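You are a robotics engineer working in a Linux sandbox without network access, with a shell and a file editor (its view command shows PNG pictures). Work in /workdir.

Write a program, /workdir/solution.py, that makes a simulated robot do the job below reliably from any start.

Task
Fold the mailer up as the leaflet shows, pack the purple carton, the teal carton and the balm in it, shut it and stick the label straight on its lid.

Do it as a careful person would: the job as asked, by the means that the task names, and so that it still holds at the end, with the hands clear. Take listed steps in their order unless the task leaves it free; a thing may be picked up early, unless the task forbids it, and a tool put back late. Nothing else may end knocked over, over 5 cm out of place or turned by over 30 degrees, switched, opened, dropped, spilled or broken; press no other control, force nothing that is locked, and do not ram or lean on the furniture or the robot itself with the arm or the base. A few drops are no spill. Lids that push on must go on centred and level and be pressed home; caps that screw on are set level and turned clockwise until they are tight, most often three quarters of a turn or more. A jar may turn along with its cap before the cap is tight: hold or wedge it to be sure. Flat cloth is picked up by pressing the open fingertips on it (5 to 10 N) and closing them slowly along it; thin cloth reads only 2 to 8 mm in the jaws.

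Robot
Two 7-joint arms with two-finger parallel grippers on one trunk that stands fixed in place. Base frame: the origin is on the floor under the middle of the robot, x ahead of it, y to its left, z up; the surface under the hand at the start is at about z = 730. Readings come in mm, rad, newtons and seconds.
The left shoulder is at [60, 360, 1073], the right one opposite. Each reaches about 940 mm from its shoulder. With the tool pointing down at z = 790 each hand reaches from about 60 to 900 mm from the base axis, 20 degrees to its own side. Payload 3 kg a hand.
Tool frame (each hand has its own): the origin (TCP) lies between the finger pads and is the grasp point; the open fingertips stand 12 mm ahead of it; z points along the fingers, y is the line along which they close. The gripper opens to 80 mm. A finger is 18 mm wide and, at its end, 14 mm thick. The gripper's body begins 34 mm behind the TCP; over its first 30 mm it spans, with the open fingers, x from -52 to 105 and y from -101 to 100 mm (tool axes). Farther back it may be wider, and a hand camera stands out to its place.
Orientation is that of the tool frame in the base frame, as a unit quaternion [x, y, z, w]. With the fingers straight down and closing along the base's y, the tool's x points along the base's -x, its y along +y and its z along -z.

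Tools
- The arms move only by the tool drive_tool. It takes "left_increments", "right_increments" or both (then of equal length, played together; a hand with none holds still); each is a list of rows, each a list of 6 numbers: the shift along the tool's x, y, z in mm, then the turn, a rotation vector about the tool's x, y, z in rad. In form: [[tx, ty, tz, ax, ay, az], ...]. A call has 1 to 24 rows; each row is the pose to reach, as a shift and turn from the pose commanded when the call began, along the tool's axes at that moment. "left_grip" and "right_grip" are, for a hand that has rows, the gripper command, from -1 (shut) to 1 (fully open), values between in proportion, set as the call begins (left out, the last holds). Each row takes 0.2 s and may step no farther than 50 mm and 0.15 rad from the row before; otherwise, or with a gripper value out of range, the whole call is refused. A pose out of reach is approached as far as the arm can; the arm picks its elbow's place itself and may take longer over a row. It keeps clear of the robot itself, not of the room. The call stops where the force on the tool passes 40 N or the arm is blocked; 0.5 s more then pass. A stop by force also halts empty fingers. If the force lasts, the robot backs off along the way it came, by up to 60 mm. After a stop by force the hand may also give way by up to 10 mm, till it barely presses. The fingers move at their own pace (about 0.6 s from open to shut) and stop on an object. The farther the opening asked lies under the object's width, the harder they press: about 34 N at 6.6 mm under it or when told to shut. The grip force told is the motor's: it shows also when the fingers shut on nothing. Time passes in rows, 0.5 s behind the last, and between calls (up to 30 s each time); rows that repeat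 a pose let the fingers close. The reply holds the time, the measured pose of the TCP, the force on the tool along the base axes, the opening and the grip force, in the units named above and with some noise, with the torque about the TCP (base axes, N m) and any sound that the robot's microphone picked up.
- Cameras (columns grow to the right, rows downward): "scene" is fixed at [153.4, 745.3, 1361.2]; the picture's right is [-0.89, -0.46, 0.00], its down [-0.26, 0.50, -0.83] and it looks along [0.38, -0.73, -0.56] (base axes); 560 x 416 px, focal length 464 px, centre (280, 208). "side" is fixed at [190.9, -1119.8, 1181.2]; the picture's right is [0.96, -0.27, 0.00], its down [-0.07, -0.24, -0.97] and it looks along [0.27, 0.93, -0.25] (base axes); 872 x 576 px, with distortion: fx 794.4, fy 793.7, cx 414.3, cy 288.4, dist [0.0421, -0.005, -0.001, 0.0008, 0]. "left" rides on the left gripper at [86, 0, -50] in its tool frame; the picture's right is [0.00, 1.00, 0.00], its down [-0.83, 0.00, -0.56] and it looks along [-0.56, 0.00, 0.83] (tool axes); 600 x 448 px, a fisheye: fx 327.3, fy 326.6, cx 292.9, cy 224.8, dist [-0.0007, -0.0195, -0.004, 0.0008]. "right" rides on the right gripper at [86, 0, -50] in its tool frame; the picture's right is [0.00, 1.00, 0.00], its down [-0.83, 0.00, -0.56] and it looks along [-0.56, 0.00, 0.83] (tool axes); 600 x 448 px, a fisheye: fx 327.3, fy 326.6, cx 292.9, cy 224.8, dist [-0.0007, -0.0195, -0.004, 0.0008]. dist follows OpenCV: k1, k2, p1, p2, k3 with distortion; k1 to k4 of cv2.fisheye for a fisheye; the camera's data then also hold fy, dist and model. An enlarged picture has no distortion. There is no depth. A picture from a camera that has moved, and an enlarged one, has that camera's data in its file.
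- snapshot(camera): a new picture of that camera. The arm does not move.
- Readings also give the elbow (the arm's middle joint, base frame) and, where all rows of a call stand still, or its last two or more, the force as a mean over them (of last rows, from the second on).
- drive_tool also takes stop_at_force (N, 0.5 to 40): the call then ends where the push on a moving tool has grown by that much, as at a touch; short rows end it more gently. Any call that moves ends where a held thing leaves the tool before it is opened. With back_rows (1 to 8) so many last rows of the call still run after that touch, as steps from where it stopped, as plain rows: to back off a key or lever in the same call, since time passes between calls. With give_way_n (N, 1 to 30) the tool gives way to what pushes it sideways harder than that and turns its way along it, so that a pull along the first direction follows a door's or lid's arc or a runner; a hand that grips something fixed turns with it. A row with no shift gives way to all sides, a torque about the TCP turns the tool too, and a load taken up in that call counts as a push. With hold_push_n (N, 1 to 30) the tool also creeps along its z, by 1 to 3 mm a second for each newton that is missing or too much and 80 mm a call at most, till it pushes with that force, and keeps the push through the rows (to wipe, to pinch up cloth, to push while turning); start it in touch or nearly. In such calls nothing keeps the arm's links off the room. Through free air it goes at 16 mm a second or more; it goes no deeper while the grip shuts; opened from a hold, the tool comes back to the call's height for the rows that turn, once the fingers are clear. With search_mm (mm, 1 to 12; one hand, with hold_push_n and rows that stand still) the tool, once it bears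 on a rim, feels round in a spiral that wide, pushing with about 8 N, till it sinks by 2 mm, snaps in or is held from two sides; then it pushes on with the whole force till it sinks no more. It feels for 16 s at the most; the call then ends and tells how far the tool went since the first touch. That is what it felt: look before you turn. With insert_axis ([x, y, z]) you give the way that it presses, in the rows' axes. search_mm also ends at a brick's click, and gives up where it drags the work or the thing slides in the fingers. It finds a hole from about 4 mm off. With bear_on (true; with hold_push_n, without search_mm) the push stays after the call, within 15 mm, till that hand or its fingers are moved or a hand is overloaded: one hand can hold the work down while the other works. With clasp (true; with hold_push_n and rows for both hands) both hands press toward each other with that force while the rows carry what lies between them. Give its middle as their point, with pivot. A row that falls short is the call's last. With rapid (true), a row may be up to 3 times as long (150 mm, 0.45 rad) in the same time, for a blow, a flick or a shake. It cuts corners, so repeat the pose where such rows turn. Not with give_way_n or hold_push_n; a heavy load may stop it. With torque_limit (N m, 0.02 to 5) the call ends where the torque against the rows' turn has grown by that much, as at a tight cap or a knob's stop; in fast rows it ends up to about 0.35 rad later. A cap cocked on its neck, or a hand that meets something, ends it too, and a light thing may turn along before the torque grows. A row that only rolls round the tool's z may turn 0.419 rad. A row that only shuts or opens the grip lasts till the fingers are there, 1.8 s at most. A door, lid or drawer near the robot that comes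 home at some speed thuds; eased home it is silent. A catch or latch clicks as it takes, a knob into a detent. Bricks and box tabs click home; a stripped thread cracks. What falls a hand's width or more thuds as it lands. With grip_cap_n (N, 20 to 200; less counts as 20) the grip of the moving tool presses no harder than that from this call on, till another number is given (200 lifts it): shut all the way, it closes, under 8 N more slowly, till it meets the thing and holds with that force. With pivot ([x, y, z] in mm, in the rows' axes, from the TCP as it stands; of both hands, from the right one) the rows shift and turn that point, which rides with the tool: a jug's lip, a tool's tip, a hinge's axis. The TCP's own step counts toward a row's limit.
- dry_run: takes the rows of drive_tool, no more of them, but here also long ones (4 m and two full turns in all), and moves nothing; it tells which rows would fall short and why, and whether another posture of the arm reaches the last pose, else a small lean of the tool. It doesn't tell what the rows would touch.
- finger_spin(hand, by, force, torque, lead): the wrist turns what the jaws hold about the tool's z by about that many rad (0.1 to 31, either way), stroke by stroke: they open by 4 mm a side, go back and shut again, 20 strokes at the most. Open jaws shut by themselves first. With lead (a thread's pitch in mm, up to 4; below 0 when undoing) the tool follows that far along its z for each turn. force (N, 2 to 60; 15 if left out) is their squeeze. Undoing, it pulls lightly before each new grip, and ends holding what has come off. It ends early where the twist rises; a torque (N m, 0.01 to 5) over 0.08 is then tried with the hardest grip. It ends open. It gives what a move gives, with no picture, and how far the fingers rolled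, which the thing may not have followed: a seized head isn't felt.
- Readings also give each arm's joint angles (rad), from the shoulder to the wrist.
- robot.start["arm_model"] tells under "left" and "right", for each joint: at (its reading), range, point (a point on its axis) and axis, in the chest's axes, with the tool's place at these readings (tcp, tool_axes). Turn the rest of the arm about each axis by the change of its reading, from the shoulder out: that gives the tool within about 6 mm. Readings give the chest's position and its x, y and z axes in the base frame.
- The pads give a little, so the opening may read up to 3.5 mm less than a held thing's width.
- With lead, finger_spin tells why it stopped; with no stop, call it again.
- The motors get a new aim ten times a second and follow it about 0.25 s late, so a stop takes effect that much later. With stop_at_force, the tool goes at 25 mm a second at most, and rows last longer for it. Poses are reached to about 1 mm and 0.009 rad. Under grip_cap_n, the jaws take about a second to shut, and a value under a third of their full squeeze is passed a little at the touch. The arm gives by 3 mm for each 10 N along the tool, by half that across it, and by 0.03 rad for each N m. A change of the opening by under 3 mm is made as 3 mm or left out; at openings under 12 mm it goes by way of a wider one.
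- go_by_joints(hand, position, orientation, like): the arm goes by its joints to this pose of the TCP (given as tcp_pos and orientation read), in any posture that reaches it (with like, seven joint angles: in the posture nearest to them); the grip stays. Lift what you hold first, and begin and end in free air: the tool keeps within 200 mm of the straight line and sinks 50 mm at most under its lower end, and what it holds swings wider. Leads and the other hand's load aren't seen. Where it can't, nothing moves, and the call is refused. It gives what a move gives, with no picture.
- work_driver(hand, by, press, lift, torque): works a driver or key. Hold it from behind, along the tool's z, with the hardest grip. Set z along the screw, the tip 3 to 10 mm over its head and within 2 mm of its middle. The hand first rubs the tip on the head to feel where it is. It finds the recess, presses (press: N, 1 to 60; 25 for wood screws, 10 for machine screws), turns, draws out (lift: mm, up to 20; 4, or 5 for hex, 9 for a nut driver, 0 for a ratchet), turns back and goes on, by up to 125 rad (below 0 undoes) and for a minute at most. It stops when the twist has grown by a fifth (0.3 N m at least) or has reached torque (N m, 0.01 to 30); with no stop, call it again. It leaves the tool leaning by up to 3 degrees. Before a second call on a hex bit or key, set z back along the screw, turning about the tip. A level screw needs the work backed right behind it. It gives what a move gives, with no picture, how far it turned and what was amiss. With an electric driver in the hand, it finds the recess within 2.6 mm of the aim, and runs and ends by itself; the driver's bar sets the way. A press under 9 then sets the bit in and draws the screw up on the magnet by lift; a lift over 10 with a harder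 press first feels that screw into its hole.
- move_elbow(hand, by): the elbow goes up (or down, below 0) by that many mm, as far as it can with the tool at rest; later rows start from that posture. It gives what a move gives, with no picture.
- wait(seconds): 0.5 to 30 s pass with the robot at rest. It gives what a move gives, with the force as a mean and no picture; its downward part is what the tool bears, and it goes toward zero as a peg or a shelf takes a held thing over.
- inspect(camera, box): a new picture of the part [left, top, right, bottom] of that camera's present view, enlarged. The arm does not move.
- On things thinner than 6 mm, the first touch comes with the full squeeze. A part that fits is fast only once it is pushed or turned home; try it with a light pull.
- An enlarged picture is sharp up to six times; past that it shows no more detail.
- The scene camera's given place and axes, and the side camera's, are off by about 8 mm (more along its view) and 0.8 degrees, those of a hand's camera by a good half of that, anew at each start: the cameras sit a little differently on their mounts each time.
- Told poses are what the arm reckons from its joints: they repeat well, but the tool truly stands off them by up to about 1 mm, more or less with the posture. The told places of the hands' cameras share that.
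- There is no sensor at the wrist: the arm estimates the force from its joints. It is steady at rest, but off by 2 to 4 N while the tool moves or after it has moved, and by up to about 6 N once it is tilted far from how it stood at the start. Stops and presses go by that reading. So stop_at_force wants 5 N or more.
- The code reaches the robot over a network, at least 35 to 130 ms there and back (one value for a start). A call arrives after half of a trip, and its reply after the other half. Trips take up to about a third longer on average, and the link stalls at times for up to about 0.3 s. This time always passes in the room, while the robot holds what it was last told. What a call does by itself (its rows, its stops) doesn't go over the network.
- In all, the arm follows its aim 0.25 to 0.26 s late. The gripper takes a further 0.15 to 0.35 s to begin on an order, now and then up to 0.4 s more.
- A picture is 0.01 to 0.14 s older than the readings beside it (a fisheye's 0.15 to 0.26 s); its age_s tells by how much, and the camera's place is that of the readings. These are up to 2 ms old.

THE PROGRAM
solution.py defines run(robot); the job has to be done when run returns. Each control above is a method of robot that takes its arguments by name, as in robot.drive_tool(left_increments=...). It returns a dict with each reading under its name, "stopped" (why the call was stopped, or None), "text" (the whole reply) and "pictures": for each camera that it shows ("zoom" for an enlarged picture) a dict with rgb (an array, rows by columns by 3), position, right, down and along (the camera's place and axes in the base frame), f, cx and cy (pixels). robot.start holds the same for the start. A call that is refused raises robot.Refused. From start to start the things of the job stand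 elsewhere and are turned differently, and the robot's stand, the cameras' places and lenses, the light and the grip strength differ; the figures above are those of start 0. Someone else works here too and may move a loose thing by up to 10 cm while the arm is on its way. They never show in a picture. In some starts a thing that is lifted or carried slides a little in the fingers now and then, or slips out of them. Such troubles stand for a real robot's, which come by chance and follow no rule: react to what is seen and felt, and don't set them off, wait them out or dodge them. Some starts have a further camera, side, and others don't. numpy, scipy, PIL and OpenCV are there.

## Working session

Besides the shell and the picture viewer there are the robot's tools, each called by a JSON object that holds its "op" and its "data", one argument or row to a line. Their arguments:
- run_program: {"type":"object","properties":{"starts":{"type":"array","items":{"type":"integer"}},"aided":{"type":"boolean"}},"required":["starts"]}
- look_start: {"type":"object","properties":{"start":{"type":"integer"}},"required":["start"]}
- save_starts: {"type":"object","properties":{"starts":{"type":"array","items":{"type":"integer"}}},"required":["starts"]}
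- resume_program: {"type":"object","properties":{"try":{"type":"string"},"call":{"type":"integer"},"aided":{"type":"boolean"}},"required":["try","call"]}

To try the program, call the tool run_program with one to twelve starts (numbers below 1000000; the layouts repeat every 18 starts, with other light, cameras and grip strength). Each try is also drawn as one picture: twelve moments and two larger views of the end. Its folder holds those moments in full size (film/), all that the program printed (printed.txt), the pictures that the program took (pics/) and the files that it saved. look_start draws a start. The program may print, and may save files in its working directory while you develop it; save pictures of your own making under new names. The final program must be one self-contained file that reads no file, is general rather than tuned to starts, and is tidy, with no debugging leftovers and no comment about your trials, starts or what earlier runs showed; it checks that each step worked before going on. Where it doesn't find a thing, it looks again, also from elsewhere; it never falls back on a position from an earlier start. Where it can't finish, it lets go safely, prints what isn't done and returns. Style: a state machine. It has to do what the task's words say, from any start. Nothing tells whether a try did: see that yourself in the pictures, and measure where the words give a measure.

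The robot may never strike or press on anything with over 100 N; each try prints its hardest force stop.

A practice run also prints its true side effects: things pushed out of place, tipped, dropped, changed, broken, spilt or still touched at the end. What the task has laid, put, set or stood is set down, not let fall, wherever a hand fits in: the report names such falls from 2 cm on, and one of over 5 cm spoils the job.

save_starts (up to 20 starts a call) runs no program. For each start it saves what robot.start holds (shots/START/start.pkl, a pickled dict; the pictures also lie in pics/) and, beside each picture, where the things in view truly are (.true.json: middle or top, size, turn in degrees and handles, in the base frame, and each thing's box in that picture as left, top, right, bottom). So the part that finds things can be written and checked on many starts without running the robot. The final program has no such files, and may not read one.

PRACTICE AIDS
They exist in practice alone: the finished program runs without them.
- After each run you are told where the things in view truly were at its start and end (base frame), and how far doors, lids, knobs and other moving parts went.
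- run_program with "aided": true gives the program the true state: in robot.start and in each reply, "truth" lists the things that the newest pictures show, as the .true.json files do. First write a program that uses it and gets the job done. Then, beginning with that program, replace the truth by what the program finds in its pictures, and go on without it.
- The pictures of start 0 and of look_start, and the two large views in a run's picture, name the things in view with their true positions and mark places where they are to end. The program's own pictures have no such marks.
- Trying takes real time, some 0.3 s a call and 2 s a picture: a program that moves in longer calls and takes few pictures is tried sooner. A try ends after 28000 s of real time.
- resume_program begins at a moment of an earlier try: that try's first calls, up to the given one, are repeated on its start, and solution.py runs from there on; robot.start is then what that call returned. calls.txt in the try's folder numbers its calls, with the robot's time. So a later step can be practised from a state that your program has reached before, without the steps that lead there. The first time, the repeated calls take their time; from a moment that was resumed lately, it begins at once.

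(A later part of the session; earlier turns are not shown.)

```bash
cd /workdir && ls && wc -l src/*.py && cat src/g_job.py
```

```text
data
dev
pics
runs
shots
solution.py
src
start0
v
  131 src/a_geometry.py
   83 src/b_card.py
  419 src/c_vision.py
   87 src/d_room.py
  138 src/e_arms.py
   66 src/f_poses.py
  673 src/g_job.py
 1597 total

# ------------------------------------------------------------------------------------ the job

TRIES = 6


class Job:
    """The state machine. Each state does one step, checks it and names the state that follows."""

    def __init__(self, robot):
        self.robot, self.arms = robot, Arms(robot)
        self.mounts = {s: np.zeros(6) for s in HAND}
        self.mailer = self.room = None
        self.goods, self.in_hand = make_goods(), None
        self.unsure = []  # lists of angles that creases may have had since they were last seen
        self.views = []

    def run(self, state=("survey",)):
        visits, troubled = Counter(), False
        while state:
            visits[state] += 1
            if visits[state] > TRIES:
                self.give_up(state)
                return
            try:
                if troubled:
                    self.recover()
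                state, troubled = self.step(state), False
            except Trouble as trouble:
                troubled = True
                print(f"{state[0]}: {trouble}")

    def step(self, state):
        return getattr(self, state[0])(*state[1:])

    def release(self):
        """Opens the fingers, unless they carry something, and takes the hands up from the work."""
        arms = self.arms
        for s in sorted(HAND, key=lambda s: -arms.pose(s)[2, 3]):
            if arms.pose(s)[2, 3] < TABLE + 195:
                arms.grip(s, max(30, arms.width(s) + 8))
                clear = drawn_back(arms.aim[s], 50)
                path = [clear, up(clear, max(0, TABLE + 200 - clear[2, 3]))]
                try:
                    arms.go(s, path, step=25)
                except Trouble:
                    arms.call("move_elbow", hand=HAND[s], by=300)
                    arms.swing(s, self.aside(s))

    def recover(self):
        self.release()
        if self.room:
            self.observe()

    def give_up(self, state):
        try:
            if RIGHT in self.arms.carrying:
                self.put_back()
            self.release()
        except Trouble as trouble:
            print(f"The hands could not be drawn back: {trouble}")
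        print(f"Not done: {state[0].replace('_', ' ')}, and the steps after it.")

    @staticmethod
    def require(condition, trouble):
        if not condition:
            raise Trouble(trouble)

    # ------------------------------------------------------------------------------ looking

    def pictures(self, sides=(LEFT, RIGHT)):
        self.arms.rest()
        hands = {s: (self.arms.pose(s), self.arms.width(s)) for s in HAND}
        return [View(self.robot.snapshot(camera=HAND[s])["pictures"][HAND[s]], s, hands, self.mounts) for s in sides]

    def lookout(self, s, yaw=80, side=200, height=260):
        x, y = moved(self.mailer.pose, [40, 0, 0])[:2]
        return put(downward(-yaw * s), TIP, [np.clip(x, 450, 600), y + s * side, TABLE + height])

    @staticmethod
    def aside(s):
        return frame([480, 560 * s, TABLE + 320], downward(-50 * s))

    def withdraw(self, **where):
        """Takes both hands up and apart, to where they look at the mailer from its sides."""
        arms, paths = self.arms, {}
        for s in sorted(HAND, key=lambda s: -arms.aim[s][2, 3]):
            goal = self.lookout(s, **where)
            if arms.twisted(s):
                arms.go(s, arms.over(s, goal)[0])
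                arms.swing(s, goal)
            path = arms.over(s, goal)[:-1]
            paths[s] = path[1:] if arms.aim[s][2, 3] > TABLE + 190 else path
        arms.move(paths, 80)

    def stand_by(self, s):
        """Takes a hand out of the other's way."""
        if apart(self.arms.aim[s], self.aside(s))[0] > 20:
            self.arms.go(s, self.arms.over(s, self.aside(s)))

    def slack(self, mailer):
        """How far each crease may be from its last known angle."""
        def lifted(name):
            return any(abs(mailer.angles[crease]) > 4 for crease in lineage(name))

        slack = {name: 6.0 if lifted(name) else 0.7 for name in mailer.angles}
        slack.update({name: 10.0 for choice in self.unsure for name in choice[0]})
        return slack

    def locate(self, views):
        """The best fit of the mailer to some views; where it is not as expected, it is searched for."""
        def refined(guess):
            guess = best_folds(views, guess, self.unsure)
            return Fit(views, guess, self.slack(guess))

        fit = refined(self.mailer)
        if fit.share < 0.8:
            fit = max(fit, refined(search_mailer(views, self.mailer)), key=lambda f: f.share)
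        return fit

    def observe(self):
        """Finds the mailer and its folds anew, from further viewpoints if need be."""
        self.views = []
        for where in ({}, {"yaw": 40, "side": 170, "height": 330}, {"yaw": 110, "side": 240, "height": 240}):
            self.withdraw(**where)
            self.views = self.views[-2:] + self.pictures()
            fit = self.locate(self.views)
            if fit.share > 0.65 and fit.doubt < 1.5:
                self.mailer, self.unsure = fit.mailer, []
                return
        raise Trouble("the mailer is not found")

    def confirm(self):
        """A last look before the hands touch the mailer: it must still lie where it was seen."""
        arms, known = self.arms, self.mailer.place

        def unmoved(mailer):
            return np.hypot(*(mailer.place - known)[:2]) < 4 and abs(mailer.place[2] - known[2]) < 2.5

        fit = Fit(self.pictures(), self.mailer, self.slack(self.mailer), reaches=(8, 5, 3, 2))
        if sum(fit.expected.values()) < 25 or fit.share > 0.45 and unmoved(fit.mailer):
            return
        poses, widths = dict(arms.aim), dict(arms.aimed_width)
        self.observe()
        self.require(unmoved(self.mailer), "the mailer has been moved")
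        arms.both(lambda s: arms.over(s, poses[s]), widths)

    def hover(self, poses, width=None, **options):
        """Brings hands from above to poses near the mailer, and makes sure that it is still there."""
        self.arms.move({s: self.arms.over(s, pose) for s, pose in poses.items()}, width, **options)
        self.confirm()

    def pinch(self, s):
        self.arms.grip(s, 0)
        self.require(self.arms.width(s) < 14, "the fingers do not close on the board")

    def angle(self, *crease):
        return self.mailer.angles[crease if len(crease) > 1 else crease[0]]

    def expect(self, angles, *choices):
        self.mailer = self.mailer.copy(angles=angles)
        self.unsure += choices

    # ------------------------------------------------------------------------------- states

    def survey(self):
        """Finds the blank, the table's edge and the label, and calibrates the hand cameras."""
        arms, views = self.arms, []
        for x, y, yaw, lean, z in ((400, 185, 0, 14, 360), (520, 200, 80, 0, 290)):
            arms.both(lambda s: frame([x, 90 + s * y, TABLE + z], downward(-yaw * s, lean)), 80)
            views += self.pictures()
        for s in HAND:
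            self.mounts[s][:] = 0
        self.mailer = Fit(views, find_blank(views), calibrate=True).mailer
        x, y = moved(self.mailer.pose, [40, 0, 0])[:2]
        for dx, dy, yaw, z in ((-50, 150, 50, 180), (70, 210, 0, 290)):
            arms.both(lambda s: frame([max(440, x + dx), min(y, 220) + s * dy, TABLE + z], downward(-yaw * s)))
            views += self.pictures()
        fit = Fit(views, self.mailer, calibrate=True, reaches=(10, 7, 5, 3, 3, 2, 2))
        self.require(fit.share > 0.6, "the blank is not found")
        edge = find_table_edge(views)
        self.require(edge, "the table's edge is not found")
        label = find_label(views, Plan(edge, 900, -500, 700, 4))
        self.require(label is not None, "the label is not found")
        self.mailer, self.room = fit.mailer, Room(edge, label)
        self.room.update(views, self.mailer)
        return ("slide_to_edge",)

    def slide_to_edge(self):
        """Slides the blank square to the robot, with its front wall over the table's edge."""
        edge = self.room.edge
        for _ in range(10):
            goal = self.room.best_place("front", x_range=(edge + 80, edge + 110))
            x, y, yaw = self.mailer.place
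            overhang = edge - moved(self.mailer.pose, [-LID_HINGE, -42, 0])[0]
            if abs(wrap(yaw)) < 4 and 9 < overhang < 50 and abs(x - goal[0]) < 25 and abs(y - goal[1]) < 20:
                return ("fold_front",)
            self.drag(self.room.route(self.mailer.place, goal)[1:6])
            self.observe()
            self.room.update(self.views, self.mailer)
        raise Trouble("the blank does not follow the fingers")

    def drag(self, places):
        arms, start = self.arms, self.mailer.place
        across = spin((0, 0, 1), -start[2] - wrap(places[-1][2] - start[2]) / 2)

        def hand(s, place, z):
            return on_table(*place) @ frame([30, 0, 0], across) @ put(downward(-90 * s), TIP, [0, s * 130, z])

        self.hover({s: hand(s, start, 90) for s in HAND}, 40)
        arms.both(lambda s: hand(s, start, 10))
        arms.both(lambda s: hand(s, start, -1), step=3)
        arms.both(lambda s: [hand(s, place, -1) for place in places], step=8, turn=0.03)
        self.mailer = self.mailer.copy(places[-1])
        arms.both(lambda s: hand(s, places[-1], 60))

    def fold_front(self):
        """One hand holds the blank down; a finger of the other lifts the front wall and overbends it."""
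        if self.angle("front") > 76:
            return ("make_room", "lid", "fold_wings")
        if self.angle("front") < 12 and moved(self.mailer.pose, [-LID_HINGE, -42, 0])[0] > self.room.edge - 6:
            return ("slide_to_edge",)
        arms, box, gap, start = self.arms, self.mailer.pose, 56, max(0, self.angle("front") - 5)
        hold = box @ put(downward(-90, -2, 22), [9, 0, 12], [92, 55, 4])

        def lift(a, bite=0.0):
            depth, radius = (7, 62.5 - bite) if a <= 78 else (0, np.interp(a, [78, 110], [55.5, 46]))
            place = [-HALF_DEPTH - radius * cos(a) - 1.5 * sin(a), -42, 1.5 + radius * sin(a) - 1.5 * cos(a)]
            return box @ put(downward(90, -12, -15), [0, gap / 2, 12 - depth], place)

        self.hover({LEFT: up(hold, 80), RIGHT: up(lift(start, -8), 80)}, {LEFT: 80, RIGHT: gap})
        arms.move({LEFT: up(hold, 8), RIGHT: up(lift(start, -8), 20)})
        arms.press(LEFT, hold, 8)
        self.expect({"front": 85}, sweep_of("front", 0, 100))
        arms.go(RIGHT, [lift(start, bite) for bite in (-8, 0, 3)], step=8)
        angles = [a for a in (5, 10, 15, 20, 30, 40, 50, 60, 70, 78, 90, 100, 110, 120, 130, 152) if a > start]
        arms.go(RIGHT, [lift(a, np.interp(a, [15, 45], [3, 0])) for a in angles], step=8)
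        arms.wait(6)
        arms.go(RIGHT, [lift(a) for a in (137, 122, 107, 92)] + [lift(70, -6)], step=14)
        arms.both(lambda s: up(arms.aim[s], 90))
        self.observe()
        self.require(self.angle("front") > 76, "the front wall does not stand")
        return ("make_room", "lid", "fold_wings")

    def make_room(self, part, *then):
        """Slides the mailer by its front wall to where the next part of the job has room."""
        arms = self.arms
        for _ in range(3):
            start, goal = self.mailer.place, self.room.best_place(part)
            if np.abs(start[:2] - goal[:2]).max() < 9 and abs(wrap(start[2] - goal[2])) < 3:
                break
            pinch = front_pinch(RIGHT, -32, self.angle("front"), z=40)
            watch = self.lookout(LEFT, side=220 + max(0, goal[1] - start[1]))
            self.hover({LEFT: watch, RIGHT: up(self.mailer.pose @ pinch, 70)}, {RIGHT: 44}, grip_cap_n=200)
            arms.go(RIGHT, self.mailer.pose @ pinch, step=15)
            self.pinch(RIGHT)
            arms.go(RIGHT, on_table(*goal) @ pinch, step=10, turn=0.04)
            self.mailer = self.mailer.copy(goal)
            arms.let_go(RIGHT)
            self.observe()
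            self.room.update(self.views, self.mailer)
        return then

    def fold_wings(self):
        """Both hands squeeze the lid's wings up by their edges, then push them over."""
        arms, box, u, length, gap = self.arms, self.mailer.pose, 198, 54, 60

        def least():
            return min(self.angle("wing", s) for s in HAND)

        def edge(s, a, bite):
            place = [u, s * (WING_HINGE + (length - bite) * cos(a) + 1.5 * sin(a)), (length - bite) * sin(a) + 0.5]
            return box @ put(downward(0, 0, s * 4), [0, s * gap / 2, 12], place)

        def push(s, a, radius, lower=12.0):
            place = [u, s * (WING_HINGE + radius * cos(a) + 1.5 * sin(a)), max(1, 1.5 + radius * sin(a) - 1.5 * cos(a) - lower)]
            return box @ put(downward(-90 * s, 0, s * max(0, a - 90) * 0.2), [-9, 0, 12], place)

        if least() > 80:
            return ("fold_back",)
        if least() < 6:
            self.hover({s: up(edge(s, 0, -6), 60) for s in HAND}, gap)
            arms.both(lambda s: up(edge(s, 0, -6), 6))
            self.expect({("wing", s): 10 for s in HAND}, *(sweep_of(("wing", s), 0, 30) for s in HAND))
            arms.both(lambda s: [edge(s, 0, -6), edge(s, 0, 6.5)], step=4)
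            arms.both(lambda s: [edge(s, a, 6.5) for a in (8, 16, 24, 31)], step=5)
            arms.both(lambda s: [edge(s, 20, 1), edge(s, 12, -8), up(edge(s, 12, -8), 35)], step=12)
            self.observe()
            self.require(least() >= 6, "a wing does not rise")
            box = self.mailer.pose
        self.hover({s: up(push(s, 0, length + 6), 60) for s in HAND}, 0)
        arms.both(lambda s: up(push(s, 0, length + 6), 8))
        arms.both(lambda s: push(s, 0, length + 6), step=4)
        self.expect({("wing", s): 96 for s in HAND}, *(sweep_of(("wing", s), 0, 120, 12) for s in HAND))
        arms.both(lambda s: [push(s, a, length - bite) for a, bite in ((5, 1), (15, 2), (30, 2), (45, 1), (60, 0), (75, 0))]
                  + [push(s, a, 42, 0) for a in (90, 100, 110, 120, 130, 140, 150, 158, 162, 165, 167, 169)], step=8)
        arms.wait(2)
        arms.both(lambda s: [push(s, a, 42, 0) for a in (160, 140, 120, 100, 80)] + [up(push(s, 80, 42, 0), 40)], step=16)
        self.observe()
        self.require(least() > 80, "a wing does not stand")
        return ("fold_back",)

    def fold_back(self):
        """One hand holds the base down; the other carries the lid over it by a wing, which creases the back wall."""
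        if self.angle("back") > 58:
            return ("make_room", "sides", "fold_ears", RIGHT)
        arms, box = self.arms, self.mailer.pose
        start, slope = self.angle("back"), self.angle("back") + self.angle("lid")
        hold = box @ put(downward(0, -6), [9, 0, 12], [-27, -42, 3])
< truncated lines 328-402 >
...a) for a in range(72, -1, -8)], step=22)
            arms.let_go(LEFT, rise=65)
            self.observe()
            self.require(self.angle("outer", s) >= 22, "a side flap stays flat")
        return ("crease_side", LEFT) if s == RIGHT else ("make_room", "sides", "roll_side", RIGHT)

    def roll_side(self, s):
        """Stands a side wall up, rolls its inner half over the ears and presses its tabs home."""
        if not self.locked(s):
            arms, box, helper = self.arms, self.mailer.pose, -s
            back, slope = self.angle("back"), self.angle("back") + self.angle("lid")

            def finger(outer, fold, distance, gap, lean, with_back):
                v, z = side_point(outer, fold, distance)
                return box @ put(downward(0, 0, s * lean), [0, -s * (gap / 2 + FINGER * with_back), 12], [0, s * v, z])

            def wing(a):
                return box @ lid_frame(a, slope + a - back) @ put(downward(0, 22), TIP, [LID_HINGE + 54, helper * WING_HINGE, 22])

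            hold = box @ front_pinch(helper, helper * 66, 89, 8, 38)
            start = finger(min(30, self.angle("outer", s) - 6), 0, 64, 0, 0, 1)
            self.hover({helper: up(hold, 70), s: up(start, 80)}, {helper: 44, s: 0}, grip_cap_n=200)
            arms.move({helper: hold, s: start}, step=15)
            self.pinch(helper)
            arms.go(helper, up(hold, -2))
            self.expect(side_shapes(s)[-1] | {"back": 88, "front": 88, ("ear", s, FRONT): 90, ("ear", s, BACK): 90}, side_shapes(s))
            arms.go(s, [finger(*p, 1) for p in ((39, 0, 50, 0, 0), (55, 2, 50, 0, 4), (70, 6, 51, 0, 8), (85, 12, 52, 0, 12))], step=8)
            arms.go(s, [finger(87, fold, 52, 64, 15, 1) for fold in (30, 45, 60)], 64, step=6)
            if back < 83:
                arms.let_go(helper, rise=75)
                arms.go(helper, up(wing(back), 70), 40)
                arms.go(helper, wing(back), step=15)
                self.pinch(helper)
                arms.go(helper, wing(91), step=8)
            arms.go(s, [finger(outer, fold, 39, 64, 15, 0) for outer, fold in ((87, 78), (87, 92), (88, 105))], step=5)
            for fold, distance, gap, lean in ((120, 40, 50, 12), (135, 41, 41, 9), (150, 41, 33, 6), (165, 40, 23, 2)):
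                arms.go(s, [finger(89, fold, distance, gap, lean, 0)] * 2, gap, step=6)
                if fold == 135 and back >= 83:
                    self.step_aside(helper)
            self.seat(s, held=back < 83)
            self.observe()
            self.require(self.locked(s), "a side wall is not locked")
        return ("roll_side", LEFT) if s == RIGHT else ("make_room", "shutting", "pick", 0)

    def locked(self, s):
        return self.angle("outer", s) > 82 and self.angle("top", s) + self.angle("inner", s) > 160

    def step_aside(self, s, width=30):
        self.arms.grip(s, width)
        clear, axes = drawn_back(self.arms.aim[s], 42), self.mailer.pose[:3, :3]
        self.arms.go(s, [frame(axes @ shift) @ clear for shift in ((0, 0, 0), (0, s * 60, 15), (0, s * 170, 110))])

    def seat(self, s, held):
        """Squeezes a rolled wall flat and pushes it down till its tabs click into their slots."""
        arms, box = self.arms, self.mailer.pose

        def wall(z, rock=0):
            return box @ put(downward(0, rock), TIP, [0, s * 94.7, z])

        arms.go(s, [wall(z) for z in (24, 24, 25, 26)], 0)
        for _ in range(5):
            if arms.width(s) < 10.5:
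                break
            arms.go(s, [wall(26, rock) for rock in (4, -4, 0)], turn=0.05)
        arms.go(s, [wall(24)] * 2, grip_cap_n=20)
        for _ in range(3):
            rocking = [arms.aim[s] @ about((0, 1, 0), TIP, a) for a in (0, 0, 0, 0, 0, 0, 2, 4, 2, 0, -2, -4, -2, 0)]
            arms.go(s, rocking, hold_push_n=26)
            arms.aim[s] = up(arms.pose(s), -arms.force(s)[2] / STIFFNESS)
            if "click" in arms.last["text"]:
                break
        arms.go(s, wall(18), step=5, grip_cap_n=200)
        if held:
            self.step_aside(-s)
        arms.grip(s, 26)
        arms.go(s, wall(100))

    def find_good(self, good):
        """Looks for one of the goods beside the mailer, from further viewpoints if need be."""
        plan, views = Plan(self.room.edge, 950, -480, 350, 3), []
        y = self.mailer.place[1] - 310
        for x, yaw in ((640, 0), (680, 120), (560, -50), (480, 30)):
            self.arms.go(RIGHT, self.arms.over(RIGHT, frame([x, y, TABLE + 290], downward(yaw))), 80)
            views += self.pictures([RIGHT])
            if good.find(views, plan, self.mailer) or len(views) > 1 and good.find(views[-1:], plan, self.mailer):
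                return
        raise Trouble(f"the {good.name} is not found")

    def packed(self, good):
        arms = self.arms
        arms.go(RIGHT, arms.over(RIGHT, self.mailer.pose @ put(downward(0), TIP, [10, 0, 195])), 80)
        return good.lies_in(self.pictures([RIGHT]), self.mailer)

    def grasp(self, good):
        return put(downward((good.place[2] + 60) % 180 - 60), TIP, [*good.place[:2], good.top - GRASP_DEPTH])

    def pick(self, number):
        """Takes one of the goods by its sides and lifts it, unless it lies in the box."""
        arms, good = self.arms, self.goods[number]
        self.stand_by(LEFT)
        if good.lifted and self.packed(good):
            return ("pick", number + 1) if number + 1 < len(self.goods) else ("crease_tuck",)
        self.find_good(good)
        for _ in range(3):
            x, y, yaw = good.place
            arms.go(RIGHT, arms.over(RIGHT, up(self.grasp(good), 100), TABLE + 170), 42, grip_cap_n=20)
            around = Plan(x - 130, x + 130, y - 130, y + 130, 3)
            self.require(good.find(self.pictures([RIGHT]), around, self.mailer), f"the {good.name} is gone")
            if np.hypot(*(good.place[:2] - (x, y))) < 8:
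                break
        grasp = self.grasp(good)
        arms.go(RIGHT, arms.over(RIGHT, up(grasp, 25), TABLE + 100))
        arms.go(RIGHT, grasp, step=10)
        arms.grip(RIGHT, 0)
        self.require(abs(arms.width(RIGHT) - good.size[1]) < 6, f"the {good.name} is not in the fingers")
        good.lifted, self.in_hand = True, good
        arms.carrying.add(RIGHT)
        return ("lay_in", number)

    def lay_in(self, number):
        """Carries the held thing round the open lid and sets it down in its berth."""
        arms, good = self.arms, self.goods[number]
        if RIGHT in arms.carrying and arms.width(RIGHT) > 15:
            berth, beside = (self.mailer.pose @ put(downward(0), TIP, place)
                             for place in ([3, good.berth, 23.5], [10, -165, 110]))
            arms.go(RIGHT, arms.over(RIGHT, beside, TABLE + 122) + [up(berth, 87)], step=30)
            self.confirm()
            arms.go(RIGHT, up(berth, 30), step=25)
            arms.go(RIGHT, berth, step=10)
        arms.carrying.clear()
        arms.grip(RIGHT, 33)
        arms.go(RIGHT, up(arms.aim[RIGHT], 70))
        return ("pick", number)

    def put_back(self):
        arms, grasp = self.arms, self.grasp(self.in_hand)
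        arms.go(RIGHT, arms.over(RIGHT, up(grasp, 20)))
        arms.go(RIGHT, grasp, step=10)
        arms.carrying.clear()

    def opening(self):
        return 180 - self.angle("back") - self.angle("lid")

    def hold_box(self, other, width):
        """The right hand pinches the right side wall while the left comes to a pose."""
        arms, hold = self.arms, self.mailer.pose @ put(downward(0, -20), TIP, [-38, -94.7, 40])
        self.hover({RIGHT: drawn_back(hold, 80), LEFT: other}, {RIGHT: 30, LEFT: width}, grip_cap_n=200)
        arms.go(RIGHT, hold, step=15)
        self.pinch(RIGHT)
        arms.go(RIGHT, up(hold, -2))

    def crease_tuck(self):
        """Lifts the lid by its tuck flap, pinches the flap and bends it over."""
        self.observe()
        if self.angle("tuck") > 50:
            return ("shut_lid",)
        arms, box, gap, v = self.arms, self.mailer.pose, 56, 40

        def far(point, lean):
            return box @ lid_finger(point, v, gap / 2, lean)

        def ramp(opening, lean):
            return far(on_tuck(opening, 0, 56) - 15 * lid_way(90 + lean), lean)

        def pinch(opening, fold):
            return box @ lid_finger(on_tuck(opening, fold, 35, 0), v, 0, opening - fold - 90)

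        self.hold_box(far((250, 170), 10), gap)
        arms.go(LEFT, far((250, 100), 25))
        self.expect({"tuck": 71, "lid": -73}, sweep_of("lid", -100, -40), sweep_of("tuck", 0, 90, 15))
        arms.go(LEFT, [far((248, 45), 28), ramp(183, 28), ramp(170, 30), ramp(160, 34), ramp(150, 38), pinch(131, 0)], step=12)
        self.pinch(LEFT)
        arms.go(LEFT, [pinch(*p) for p in ((138, 15), (146, 32), (154, 50), (162, 70))], step=12, turn=0.1)
        self.step_aside(RIGHT, 26)
        arms.go(LEFT, [pinch(*p) for p in ((168, 90), (173, 108), (176, 126))], step=12, turn=0.1)
        arms.wait(3)
        arms.go(LEFT, [pinch(168, 100), pinch(160, 75)], step=12)
        arms.grip(LEFT, 30)
        arms.go(LEFT, drawn_back(arms.aim[LEFT], 50))
        self.observe()
        self.require(self.angle("tuck") > 50, "the tuck flap is not creased")
        return ("shut_lid",)

    def shut_lid(self):
        """Brings the lid over by its tuck flap, steers the flap behind the front wall and presses the lid home."""
        if self.opening() < 6:
            return ("take_label",)
        arms, box = self.arms, self.mailer.pose

        def behind(opening, fold, v=40.0):
            return box @ lid_finger(on_tuck(opening, fold, 44), v, -20 - FINGER)

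        def hooked(opening, fold, v, gap=40):
            return box @ lid_finger(on_tuck(opening, fold, 31), v, -gap / 2)

        def astride(opening, fold, on_flap, on_top):
            flap, top = on_tuck(opening, fold, on_flap), on_lid(opening, on_top)
            slope = math.degrees(math.atan2(*(top - flap)[::-1]))
            return box @ lid_finger((flap + top) / 2, 32, 0, -slope), np.linalg.norm(top - flap)

        def pressing(opening, gap):
            return box @ lid_finger(on_lid(opening, 62), 32, gap / 2)

        opening, fold = self.opening(), self.angle("tuck")
        if opening > 104:
            start = min(opening + 4, 170)
            self.hold_box(up(behind(start, 55), 60), 40)
            arms.go(LEFT, behind(start, 55), step=15)
            path = ((168, 72), (165, 85), (160, 94), (153, 102), (145, 102), (130, 102), (115, 102), (103, 102))
            arms.go(LEFT, [behind(*p) for p in path if p[0] < start] + [hooked(101, 102, 40), hooked(90, 102, 40)], step=10)
            self.step_aside(RIGHT, 26)
        else:
            start = hooked(opening + 2, fold - 10, 36)
            self.hover({LEFT: up(start, 50), RIGHT: self.lookout(RIGHT, side=280)}, {LEFT: 40})
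            arms.go(LEFT, start, step=10)
        self.expect({"lid": 90, "back": 90, "tuck": 89}, sweep_of("lid", -90, 90), sweep_of("tuck", 60, 100))
        path = ((85, 101, 40), (78, 96, 37), (70, 90, 34), (62, 86, 32))
        arms.go(LEFT, [hooked(*p) for p in path if p[0] < opening] or arms.aim[LEFT], step=10)
        stop = box @ put(spin((1, 0, 0), 24) @ downward(180, 38), [-9, 0, 12], [64, -33, 40])
        beside = [frame(box[:3, :3] @ shift) @ stop for shift in ((25, -190, 90), (25, -60, 35), (13, 0, 2))]
        arms.go(RIGHT, [box @ frame([50, -280, 210], downward(70)), box @ frame([110, -270, 190], downward(130))] + beside, 80)
        arms.go(RIGHT, stop, step=5)
        arms.go(LEFT, [hooked(min(60, opening), 96, 32, 44), hooked(min(55, opening), 104, 32, 44)], 44, step=10)
        for shape in ((50, 110, 34, 38), (40, 116, 34, 48), (33, 118, 34, 55), (26, 118, 32, 60), (19, 114, 29, 62)):
            pose, gap = astride(*shape)
            arms.go(LEFT, pose, gap, step=5)
        arms.go(LEFT, pressing(17, gap + 14), gap + 14, step=5)
        arms.go(LEFT, [pressing(a, 80) for a in (17, 16, 14, 10, 5, 0, -2, -4)], 80, step=4)
        arms.wait(3)
        arms.go(LEFT, pressing(3, 80), step=2)
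        arms.go(LEFT, up(arms.aim[LEFT], 120))
        arms.go(RIGHT, beside[::-1] + [box @ frame([110, -270, 220], downward(130))])
        self.observe()
        self.require(self.opening() < 6, "the lid does not stay shut")
        return ("take_label",)

    def take_label(self):
        """Pinches the label's free end and peels it off the feeder."""
        arms = self.arms
        self.stand_by(RIGHT)
        for _ in range(3):
            seen = self.room.label
            arms.go(LEFT, arms.over(LEFT, put(downward(seen[2] - 90), TIP, [seen[0] + 30, seen[1] + 30, TABLE + 210])), 40)
            found = find_label(self.pictures([LEFT]), Plan(seen[0] - 200, seen[0] + 200, seen[1] - 200, seen[1] + 200, 3))
            self.require(found is not None, "the label is not found")
            self.room.label = found
            if np.hypot(*(found - seen)[:2]) < 25:
                break
        grasp = on_table(*self.room.label, TABLE + LABEL_HEIGHT) @ put(downward(-90, -45), TIP, [-31, 0, 0])
        arms.go(LEFT, [up(drawn_back(grasp, 40), 50), drawn_back(grasp, 40)])
        arms.go(LEFT, grasp, step=10)
        arms.grip(LEFT, 0, grip_cap_n=20)
        arms.carrying.add(LEFT)
        arms.go(LEFT, up(grasp, 70), step=5)
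        return ("stick_label",)

    def stick_label(self):
        """Lays the label on the lid from its far end on, pins it, draws the fingers out and presses it down."""
        arms, box, (u, v) = self.arms, self.mailer.pose, LABEL_BERTH

        def laying(back, height):
            return box @ put(downward(-90, -45), TIP, [u + 48 - back, v + 2, LID_TOP - 0.5 + height])

        arms.go(LEFT, arms.over(LEFT, laying(49, 120)))
        arms.go(RIGHT, arms.over(RIGHT, box @ put(downward(105), TIP, [120, -210, 215])))
        self.confirm()
        arms.go(LEFT, laying(49, 70))
        arms.go(LEFT, [laying(*p) for p in ((49, 58), (53, 53), (61, 44), (67, 33), (71, 22), (73, 12))], step=5)
        lean = downward(180, 38, -15)
        pin = box @ put(lean, lowest_corner(lean), [u + 26, v, LID_TOP])
        beside = [frame(box[:3, :3] @ shift) @ pin for shift in ((60, -120, 90), (20, -20, 30))]
        arms.go(RIGHT, beside + [up(pin, 8)], 0)
        arms.go(RIGHT, up(pin, -4), step=3)
        arms.carrying.clear()
        arms.go(LEFT, [laying(73, 12), laying(70, 15), laying(67.5, 17.5)], 16)
        arms.go(LEFT, laying(100, 17.5), step=3)
        arms.go(LEFT, [laying(115, 50), laying(100, 150)], step=20)
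        arms.swing(LEFT, self.lookout(LEFT, side=280, height=300))
        arms.go(RIGHT, up(pin, 40))
        for along in (34, 16, -2, -20, -37):
            touch = box @ put(downward(180), TIP, [u + along, v, LID_TOP - 0.5])
            arms.go(RIGHT, [up(touch, 20), up(touch, 8)], 18, step=20)
            arms.go(RIGHT, [up(touch, -4)] * 2, step=4)
            arms.go(RIGHT, up(touch, 20))
        self.observe()
        return None


def run(robot):
    Job(robot).run()
```

```bash
cd /workdir && sed -n 318,406p src/g_job.py
```

```text
        self.expect({"back": 72, "lid": -88, ("wing", LEFT): 90},
                    [{"back": a, "lid": s - a} for a in range(0, 91, 9) for s in (0, -10, -18) if s * -4 <= a])
        arms.go(LEFT, [wing(a) for a in (8, 16, 24, 32, 40, 50, 65, 80, 100, 115, 128, 140, 150) if a > start], step=8)
        arms.wait(7)
        arms.go(LEFT, [wing(a) for a in (130, 110, 90)], step=10)
        arms.let_go(LEFT)
        arms.go(RIGHT, up(hold, 110))
        self.observe()
        self.require(self.angle("back") > 58, "the back wall does not stand")
        return ("make_room", "sides", "fold_ears", RIGHT)

    def fold_ears(self, s):
        """One hand holds the far side flap down while the other twists both ears of a side in."""
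        def standing_out():
            return [end for end in (FRONT, BACK) if self.angle("ear", s, end) < 60]

        if standing_out():
            arms = self.arms
            hold = self.mailer.pose @ put(downward(90 * s, 0, s * 15), [-9, 0, 12], [0, -s * 195, CARD])
            self.hover({-s: up(hold, 90)}, 80)
            arms.go(-s, up(hold, 12))
            arms.press(-s, hold, 8)
            for end in standing_out():
                self.twist_ear(s, end)
            arms.go(-s, up(hold, 110))
            self.observe()
            self.require(not standing_out(), "an ear still stands out")
        return ("fold_ears", LEFT) if s == RIGHT else ("crease_side", RIGHT)

    def twist_ear(self, s, end):
        arms, box, wall, now = self.arms, self.mailer.pose, self.angle(WALL[end]), self.angle("ear", s, end)
        yaw, lean, least = {(LEFT, BACK): (-90, 12, -15), (RIGHT, BACK): (90, 12, -15),
                            (LEFT, FRONT): (90, 0, 14), (RIGHT, FRONT): (90, 0, -4)}[s, end]
        start = max(now, least)

        def ear(turn, wall_angle=87.0):
            swing = about((0, 0, s * end), (end * HALF_DEPTH, s * EAR_HINGE, 0), turn)
            return box @ wall_frame(end, wall_angle) @ swing @ put(
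                downward(yaw, 0, s * lean), TIP, [end * HALF_DEPTH, s * (EAR_HINGE + 34), 40])

        arms.go(s, arms.over(s, up(ear(start, wall + 3), 75), TABLE + 150), 60)
        arms.go(s, ear(start, wall + 3), step=15)
        self.pinch(s)
        self.expect({("ear", s, end): 81}, sweep_of(("ear", s, end), -9, 90, 15))
        arms.go(s, [ear(a) for a in np.linspace(start, 140, 9)], turn=0.13)
        arms.wait(5)
        arms.go(s, [ear(a) for a in np.linspace(140, 84, 4)])
        arms.let_go(s, 24)

    def crease_side(self, s):
        """Rolls the box over a side's crease by its front wall, so that the side flap stays lifted."""
        if self.angle("outer", s) < 22:
            arms, box = self.arms, self.mailer.pose
            pinch = front_pinch(LEFT, -s * 45, self.angle("front") + 1, z=17)

            def rolled(a):
                return box @ up(about((-s, 0, 0), (0, s * HALF_WIDTH, CARD / 2), a) @ pinch, -2 * min(1, a / 20))

            self.stand_by(RIGHT)
            self.hover({LEFT: up(rolled(0), 90)}, 40)
            arms.go(LEFT, up(rolled(0), 12), step=20)
            arms.go(LEFT, rolled(0), step=6)
            self.pinch(LEFT)
            self.expect({("outer", s): 39}, sweep_of(("outer", s), 0, 60))
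            arms.go(LEFT, [rolled(a) for a in range(8, 81, 8)], step=14)
            arms.wait(6)
            arms.go(LEFT, [rolled(a) for a in range(72, -1, -8)], step=22)
            arms.let_go(LEFT, rise=65)
            self.observe()
            self.require(self.angle("outer", s) >= 22, "a side flap stays flat")
        return ("crease_side", LEFT) if s == RIGHT else ("make_room", "sides", "roll_side", RIGHT)

    def roll_side(self, s):
        """Stands a side wall up, rolls its inner half over the ears and presses its tabs home."""
        if not self.locked(s):
            arms, box, helper = self.arms, self.mailer.pose, -s
            back, slope = self.angle("back"), self.angle("back") + self.angle("lid")

            def finger(outer, fold, distance, gap, lean, with_back):
                v, z = side_point(outer, fold, distance)
                return box @ put(downward(0, 0, s * lean), [0, -s * (gap / 2 + FINGER * with_back), 12], [0, s * v, z])

            def wing(a):
                return box @ lid_frame(a, slope + a - back) @ put(downward(0, 22), TIP, [LID_HINGE + 54, helper * WING_HINGE, 22])

            hold = box @ front_pinch(helper, helper * 66, 89, 8, 38)
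            start = finger(min(30, self.angle("outer", s) - 6), 0, 64, 0, 0, 1)
            self.hover({helper: up(hold, 70), s: up(start, 80)}, {helper: 44, s: 0}, grip_cap_n=200)
            arms.move({helper: hold, s: start}, step=15)
```

```bash
cd /workdir && cat src/d_room.py src/e_arms.py src/f_poses.py
```

```text
# ---------------------------------------------------------------------------- finding work space

SHELF = 185.0  # what overhangs the table must end before the robot's own shelf
BLANK = [panel.outline for panel in PANELS.values()]

# For each part of the job: the table that it needs, what the hands sweep at a low height, and
# where the arms reach it best.
SPACE = {
    "front": (BLANK, [rectangle(-130, 190, -170, 190)], (470, 135)),
    "lid": (BLANK, [rectangle(95, 300, -190, 190), rectangle(180, 220, -268, 268)], (470, 125)),
    "sides": ([rectangle(-63, 63, -232, 232), rectangle(-63, 252, -92, 92)],
              [rectangle(-105, 105, -248, 248), rectangle(100, 190, -180, 180)], (478, 125)),
    "shutting": ([rectangle(-65, 240, -100, 100), rectangle(240, 290, 0, 80)],
                 [rectangle(-195, 240, -130, 100), rectangle(60, 235, -230, -100)], (460, 115)),
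}


def grown(mask, cells):
    change = cv2.dilate if cells > 0 else cv2.erode
    return change(mask.astype(np.uint8), np.ones((2 * abs(cells) + 1,) * 2, np.uint8))


def opened(mask, cells):
    return cv2.morphologyEx(mask.astype(np.uint8), cv2.MORPH_OPEN, np.ones((cells, cells), np.uint8))


class Room:
    """A map of what stands around the mailer."""

    def __init__(self, edge, label):
        self.edge, self.label = edge, label
        self.plan = Plan(60, 1100, -450, 750, 5)
        self.free, self.pink = np.zeros(self.plan.shape, bool), np.zeros(self.plan.shape, bool)
        self.cloth = self.things = self.tall_things = None

    def update(self, views, mailer):
        """Free is where the mat has been seen, where the mailer has lain, and before the table's edge."""
        plan, x = self.plan, self.plan.points[..., 0]
        green, seen = plan.tally(views, TABLE, lambda view: view.chroma < GREEN)
        pink, _ = plan.tally(views, TABLE, lambda view: view.chroma > 2 * PINK)
        under = plan.paint([moved(pose, at_height(PANELS[name].outline, 0)) for name, pose in mailer.frames().items()])
        self.free |= (green >= np.clip(seen - 1, 1, 2)) | (grown(under, 1) > 0) | (x < self.edge + 25)
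        self.pink |= pink > 0.6 * seen
        taken = opened(~self.free, 4)
        cloth = opened(taken * self.pink, 7)
        for contour in cv2.findContours(cloth, cv2.RETR_EXTERNAL, cv2.CHAIN_APPROX_SIMPLE)[0]:
            cv2.fillConvexPoly(cloth, cv2.convexHull(contour), 1)
        feeder = plan.paint([moved(on_table(*self.label), at_height(FEEDER, 0))])
        self.cloth = cloth
        self.things = self.nearness(taken | cloth | feeder | (x < SHELF))
        self.tall_things = self.nearness(feeder | grown(cloth, -4))

    def nearness(self, taken):
        gap, depth = (cv2.distanceTransform(mask, cv2.DIST_L2, 5) * self.plan.cell for mask in (1 - taken, taken))
        return np.exp(-gap / 8) + np.minimum(depth, 50) / 5

    def crowding(self, shape, yaw):
        """For each place of a shape, how much it comes near or into other things."""
        return self.plan.sweep(self.things, self.plan.stamp(shape, yaw), outside=10)

    def cheapest(self, cost, yaw):
        return np.array([*self.plan.points[np.unravel_index(cost.argmin(), cost.shape)], yaw])

    def best_place(self, part, x_range=(0, np.inf)):
        """A place, square to the robot, with room for a part of the job and near to where the arms work best."""
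        table, hands, wish = SPACE[part]
        x, y = np.moveaxis(self.plan.points, 2, 0)
        cost = self.crowding(table, 0) + self.plan.sweep(self.tall_things, self.plan.stamp(hands, 0))
        cost += ((x - wish[0]) / 8) ** 2 + ((y - wish[1]) / 22) ** 2
        cost[(x < x_range[0]) | (x > x_range[1])] = np.inf
        return self.cheapest(cost, 0.0)

    def route(self, start, goal):
        """Places that take the flat blank to a goal: first into the clear, then turning bit by bit."""
        turn = wrap(goal[2] - start[2])
        steps = math.ceil(abs(turn) / 9)
        places = [np.array([*start[:2], goal[2] - turn])]
        for k in range(steps if steps > 1 else 0):
            yaw = goal[2] - turn * (1 - k / steps)
            here = places[-1]
            swung = here[:2] + 50 * (heading(here[2]) - heading(yaw))
            cost = self.crowding(BLANK, yaw) + 0.5 * np.linalg.norm(self.plan.points - swung, axis=2)
            cost += 0.3 * np.linalg.norm(self.plan.points - goal[:2], axis=2)
            places.append(self.cheapest(cost, yaw))
        return places + [goal]


# ------------------------------------------------------------------------------------- moving

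STIFFNESS = 2.2  # N for each mm that an arm gives


class Trouble(Exception):
    """A step did not go as planned."""


class Arms:
    """Drives the hands through poses given in the base frame."""

    def __init__(self, robot):
        self.robot, self.last = robot, robot.start
        self.aim = {s: self.pose(s) for s in HAND}
        self.aimed_width = dict.fromkeys(HAND, 80)
        self.carrying = set()

    def pose(self, s):
        turn = Rotation.from_quat(self.last[HAND[s] + "_orientation"]).as_matrix()
        return frame(self.last[HAND[s] + "_tcp_pos"], turn)

    def width(self, s):
        return self.last[HAND[s] + "_gripper_width"]

    def force(self, s):
        return np.array(self.last[HAND[s] + "_ft_force"])

    def call(self, tool, **arguments):
        try:
            self.last = getattr(self.robot, tool)(**arguments)
        except self.robot.Refused as refusal:
            raise Trouble(f"{tool} was refused: {refusal}") from None

    def wait(self, seconds):
        self.call("wait", seconds=seconds)

    def rest(self):
        """Lets the hands come to rest in free air, and takes up any offset from their aims."""
        self.wait(0.5)
        for s in HAND:
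            distance, angle = apart(self.aim[s], self.pose(s))
            if distance > 1.8 or angle > 0.015:
                self.aim[s] = self.pose(s)

    def rows(self, paths, step, turn):
        """Cuts the hands' paths into equally many short steps."""
        paths = {s: [path] if isinstance(path, np.ndarray) else list(path) for s, path in paths.items()}
        rows, previous = [], {s: self.aim[s] for s in paths}
        for k in range(max(map(len, paths.values()))):
            goal = {s: path[min(k, len(path) - 1)] for s, path in paths.items()}
            gaps = [apart(previous[s], goal[s]) for s in paths]
            n = max(1, *(math.ceil(max(distance / step, angle / turn)) for distance, angle in gaps))
            rows += [{s: between(previous[s], goal[s], i / n) for s in paths} for i in range(1, n + 1)]
            previous = goal
        return rows

    def drive(self, rows, widths, options):
        arguments = dict(options)
        for s in rows[0]:
            changes = [inv(self.aim[s]) @ row[s] for row in rows]
            arguments[HAND[s] + "_increments"] = [[*map(float, c[:3, 3]), *map(float, rotvec(c[:3, :3]))] for c in changes]
            if widths.get(s) is not None and s not in self.carrying:
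                self.aimed_width[s] = widths[s]
                arguments[HAND[s] + "_grip"] = float(np.clip(widths[s] / 40 - 1, -1, 1))
        self.call("drive_tool", **arguments)
        self.aim.update(rows[-1])

    def move(self, paths, width=None, step=40, turn=0.14, retries=2, **options):
        """Runs one pose or a list of poses for each hand named. An overload is tried again slowly."""
        widths = width if isinstance(width, dict) else dict.fromkeys(paths, width)
        rows = self.rows(paths, step, turn)
        while rows:
            before, batch = dict(self.aim), rows[:24]
            self.drive(batch, widths, options)
            text = self.last["text"]
            if "out of reach" in text:
                self.aim.update({s: self.pose(s) for s in paths if apart(self.aim[s], self.pose(s))[0] > 12})
                raise Trouble("a pose is out of reach")
            if not self.last["stopped"]:
                rows = rows[24:]
                continue
            overload = "force on the tool passed" in text
            if "left the tool" in text:
                self.carrying.clear()
            self.aim.update({s: self.pose(s) for s in (HAND if overload else paths)})
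            if "hold_push_n" in options or "stop_at_force" in options:
                return
            row = re.search(r"row (\d+)", text)
            if not overload or not retries or not row:
                raise Trouble(f"the arm was stopped: {self.last['stopped']}")
            retries -= 1
            for s in HAND:
                if s not in paths and apart(before[s], self.aim[s])[0] > 2:
                    self.move({s: before[s]}, step=4, retries=0)
            done = int(row.group(1))
            self.move(batch[done - 1], widths, step=3, turn=0.05, retries=0, **options)
            rows = rows[done:]

    def go(self, s, path, width=None, **options):
        self.move({s: path}, width, **options)

    def both(self, path_of, width=None, **options):
        self.move({s: path_of(s) for s in HAND}, width, **options)

    def grip(self, s, width, **options):
        self.go(s, self.aim[s], width, **options)

    def press(self, s, touch, depth):
        """Presses the fingertips down, from the pose at which they just touch."""
        inward = np.array([60, 360 * s]) - touch[:2, 3]
        self.go(s, up(touch, 6))
        self.go(s, [touch, frame([*(0.3 * depth * inward / np.linalg.norm(inward)), -depth]) @ touch], step=3)

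    def let_go(self, s, width=30, rise=45):
        self.grip(s, width)
        clear = drawn_back(self.aim[s], 35)
        self.go(s, [clear, up(clear, rise)])

    def over(self, s, pose, height=TABLE + 200):
        """A path to a pose that keeps above the work on its way."""
        start, end = (up(p, max(0, height - p[2, 3])) for p in (self.aim[s], pose))
        middle = between(start, end, 0.5)
        if abs(twist(start) - twist(end)) > 140:
            middle[:3, :3] = downward((twist(start) + twist(end)) / 2)
        return [start, middle, end, pose]

    def swing(self, s, pose):
        """Goes to a pose by the joints, into the arm's upright posture."""
        self.call("go_by_joints", hand=HAND[s], position=[*map(float, pose[:3, 3])], like=[0, 0, 0, 2.2, 0, 1, 0],
                  orientation=[*map(float, Rotation.from_matrix(pose[:3, :3]).as_quat())])
        self.aim[s] = pose if apart(pose, self.pose(s))[0] < 5 else self.pose(s)

    def twisted(self, s):
        joints = self.last[HAND[s] + "_joint angles"]
        return max(abs(joints[0]), abs(joints[2])) > 1.2


# ---------------------------------------------------------------- poses in the mailer's frame

LID_AXIS = np.array([63.0, 64.0])  # (u, z) of the lid's crease once the box stands
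LID_TOP = 64.0
GRASP_DEPTH = 11.0  # how far the fingertips reach down the sides of the goods
LABEL_BERTH = (0.0, -19.0)


def wall_frame(end, angle):
    """Carries what is planned on an upright front or back wall to that wall at an angle."""
    return about((0, end, 0), (end * HALF_DEPTH, 0, CARD / 2), 90 - angle)


def front_pinch(s, v, angle, lean=0.0, z=36.0):
    return wall_frame(FRONT, angle) @ put(downward(-90 * s, 0, s * lean), TIP, [-HALF_DEPTH, v, z])


def lid_frame(back, slope):
    """Carries the flat lid to where it is with the back wall at an angle and itself at a slope."""
    return about((0, -1, 0), (HALF_DEPTH, 0, CARD / 2), back) @ about((0, -1, 0), (LID_HINGE, 0, CARD / 2), slope - back)


def side_point(outer, fold, distance):
    """(|v|, z) on the outside of the inner side wall, with the double crease folded by `fold`."""
    return ((HALF_WIDTH, CARD / 2) + 62.6 * heading(outer) + 7 * heading(outer + fold / 2)
            + distance * heading(outer + fold) + CARD / 2 * heading(outer + fold - 90))


def lid_way(opening):
    """(u, z) direction of the lid, opened by this angle."""
    return np.array([-cos(opening), sin(opening)])


def on_lid(opening, back_from_tuck):
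    """(u, z) on the outside of the lid."""
    return LID_AXIS + (120 - back_from_tuck) * lid_way(opening) + CARD / 2 * lid_way(opening + 90)


def on_tuck(opening, fold, distance, outside=CARD / 2):
    """(u, z) on the tuck flap."""
    return LID_AXIS + 120 * lid_way(opening) + distance * lid_way(opening - fold) + outside * lid_way(opening - fold + 90)


def lid_finger(point, v, offset, lean=0.0):
    """The left hand, closing along u, with the tip of a finger `offset` from its middle at (u, z)."""
    return put(downward(-90, lean), [0, offset, 12], [point[0], v, point[1]])


def lowest_corner(turn):
    """The point of the shut fingertips that touches a level surface first."""
    corners = np.array([(x, y, 12) for x in (-9, 9) for y in (-FINGER, FINGER)])
    heights = corners @ turn[2]
    return corners[heights < heights.min() + 0.1].mean(0)


def sweep_of(crease, low, high, step=10):
    return [{crease: float(angle)} for angle in np.arange(low, high + 1, step)]


def side_shapes(s):
    """What a side wall may look like: flat, leaning, half rolled or locked."""
    shapes = [(outer, 0, 0) for outer in range(0, 81, 10)]
    shapes += [(outer, fold / 2, fold / 2) for outer in (50, 65, 80) for fold in (30, 60, 90, 120)] + [(90, 85, 95)]
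    return [dict(zip((("outer", s), ("top", s), ("inner", s)), shape)) for shape in shapes]
```

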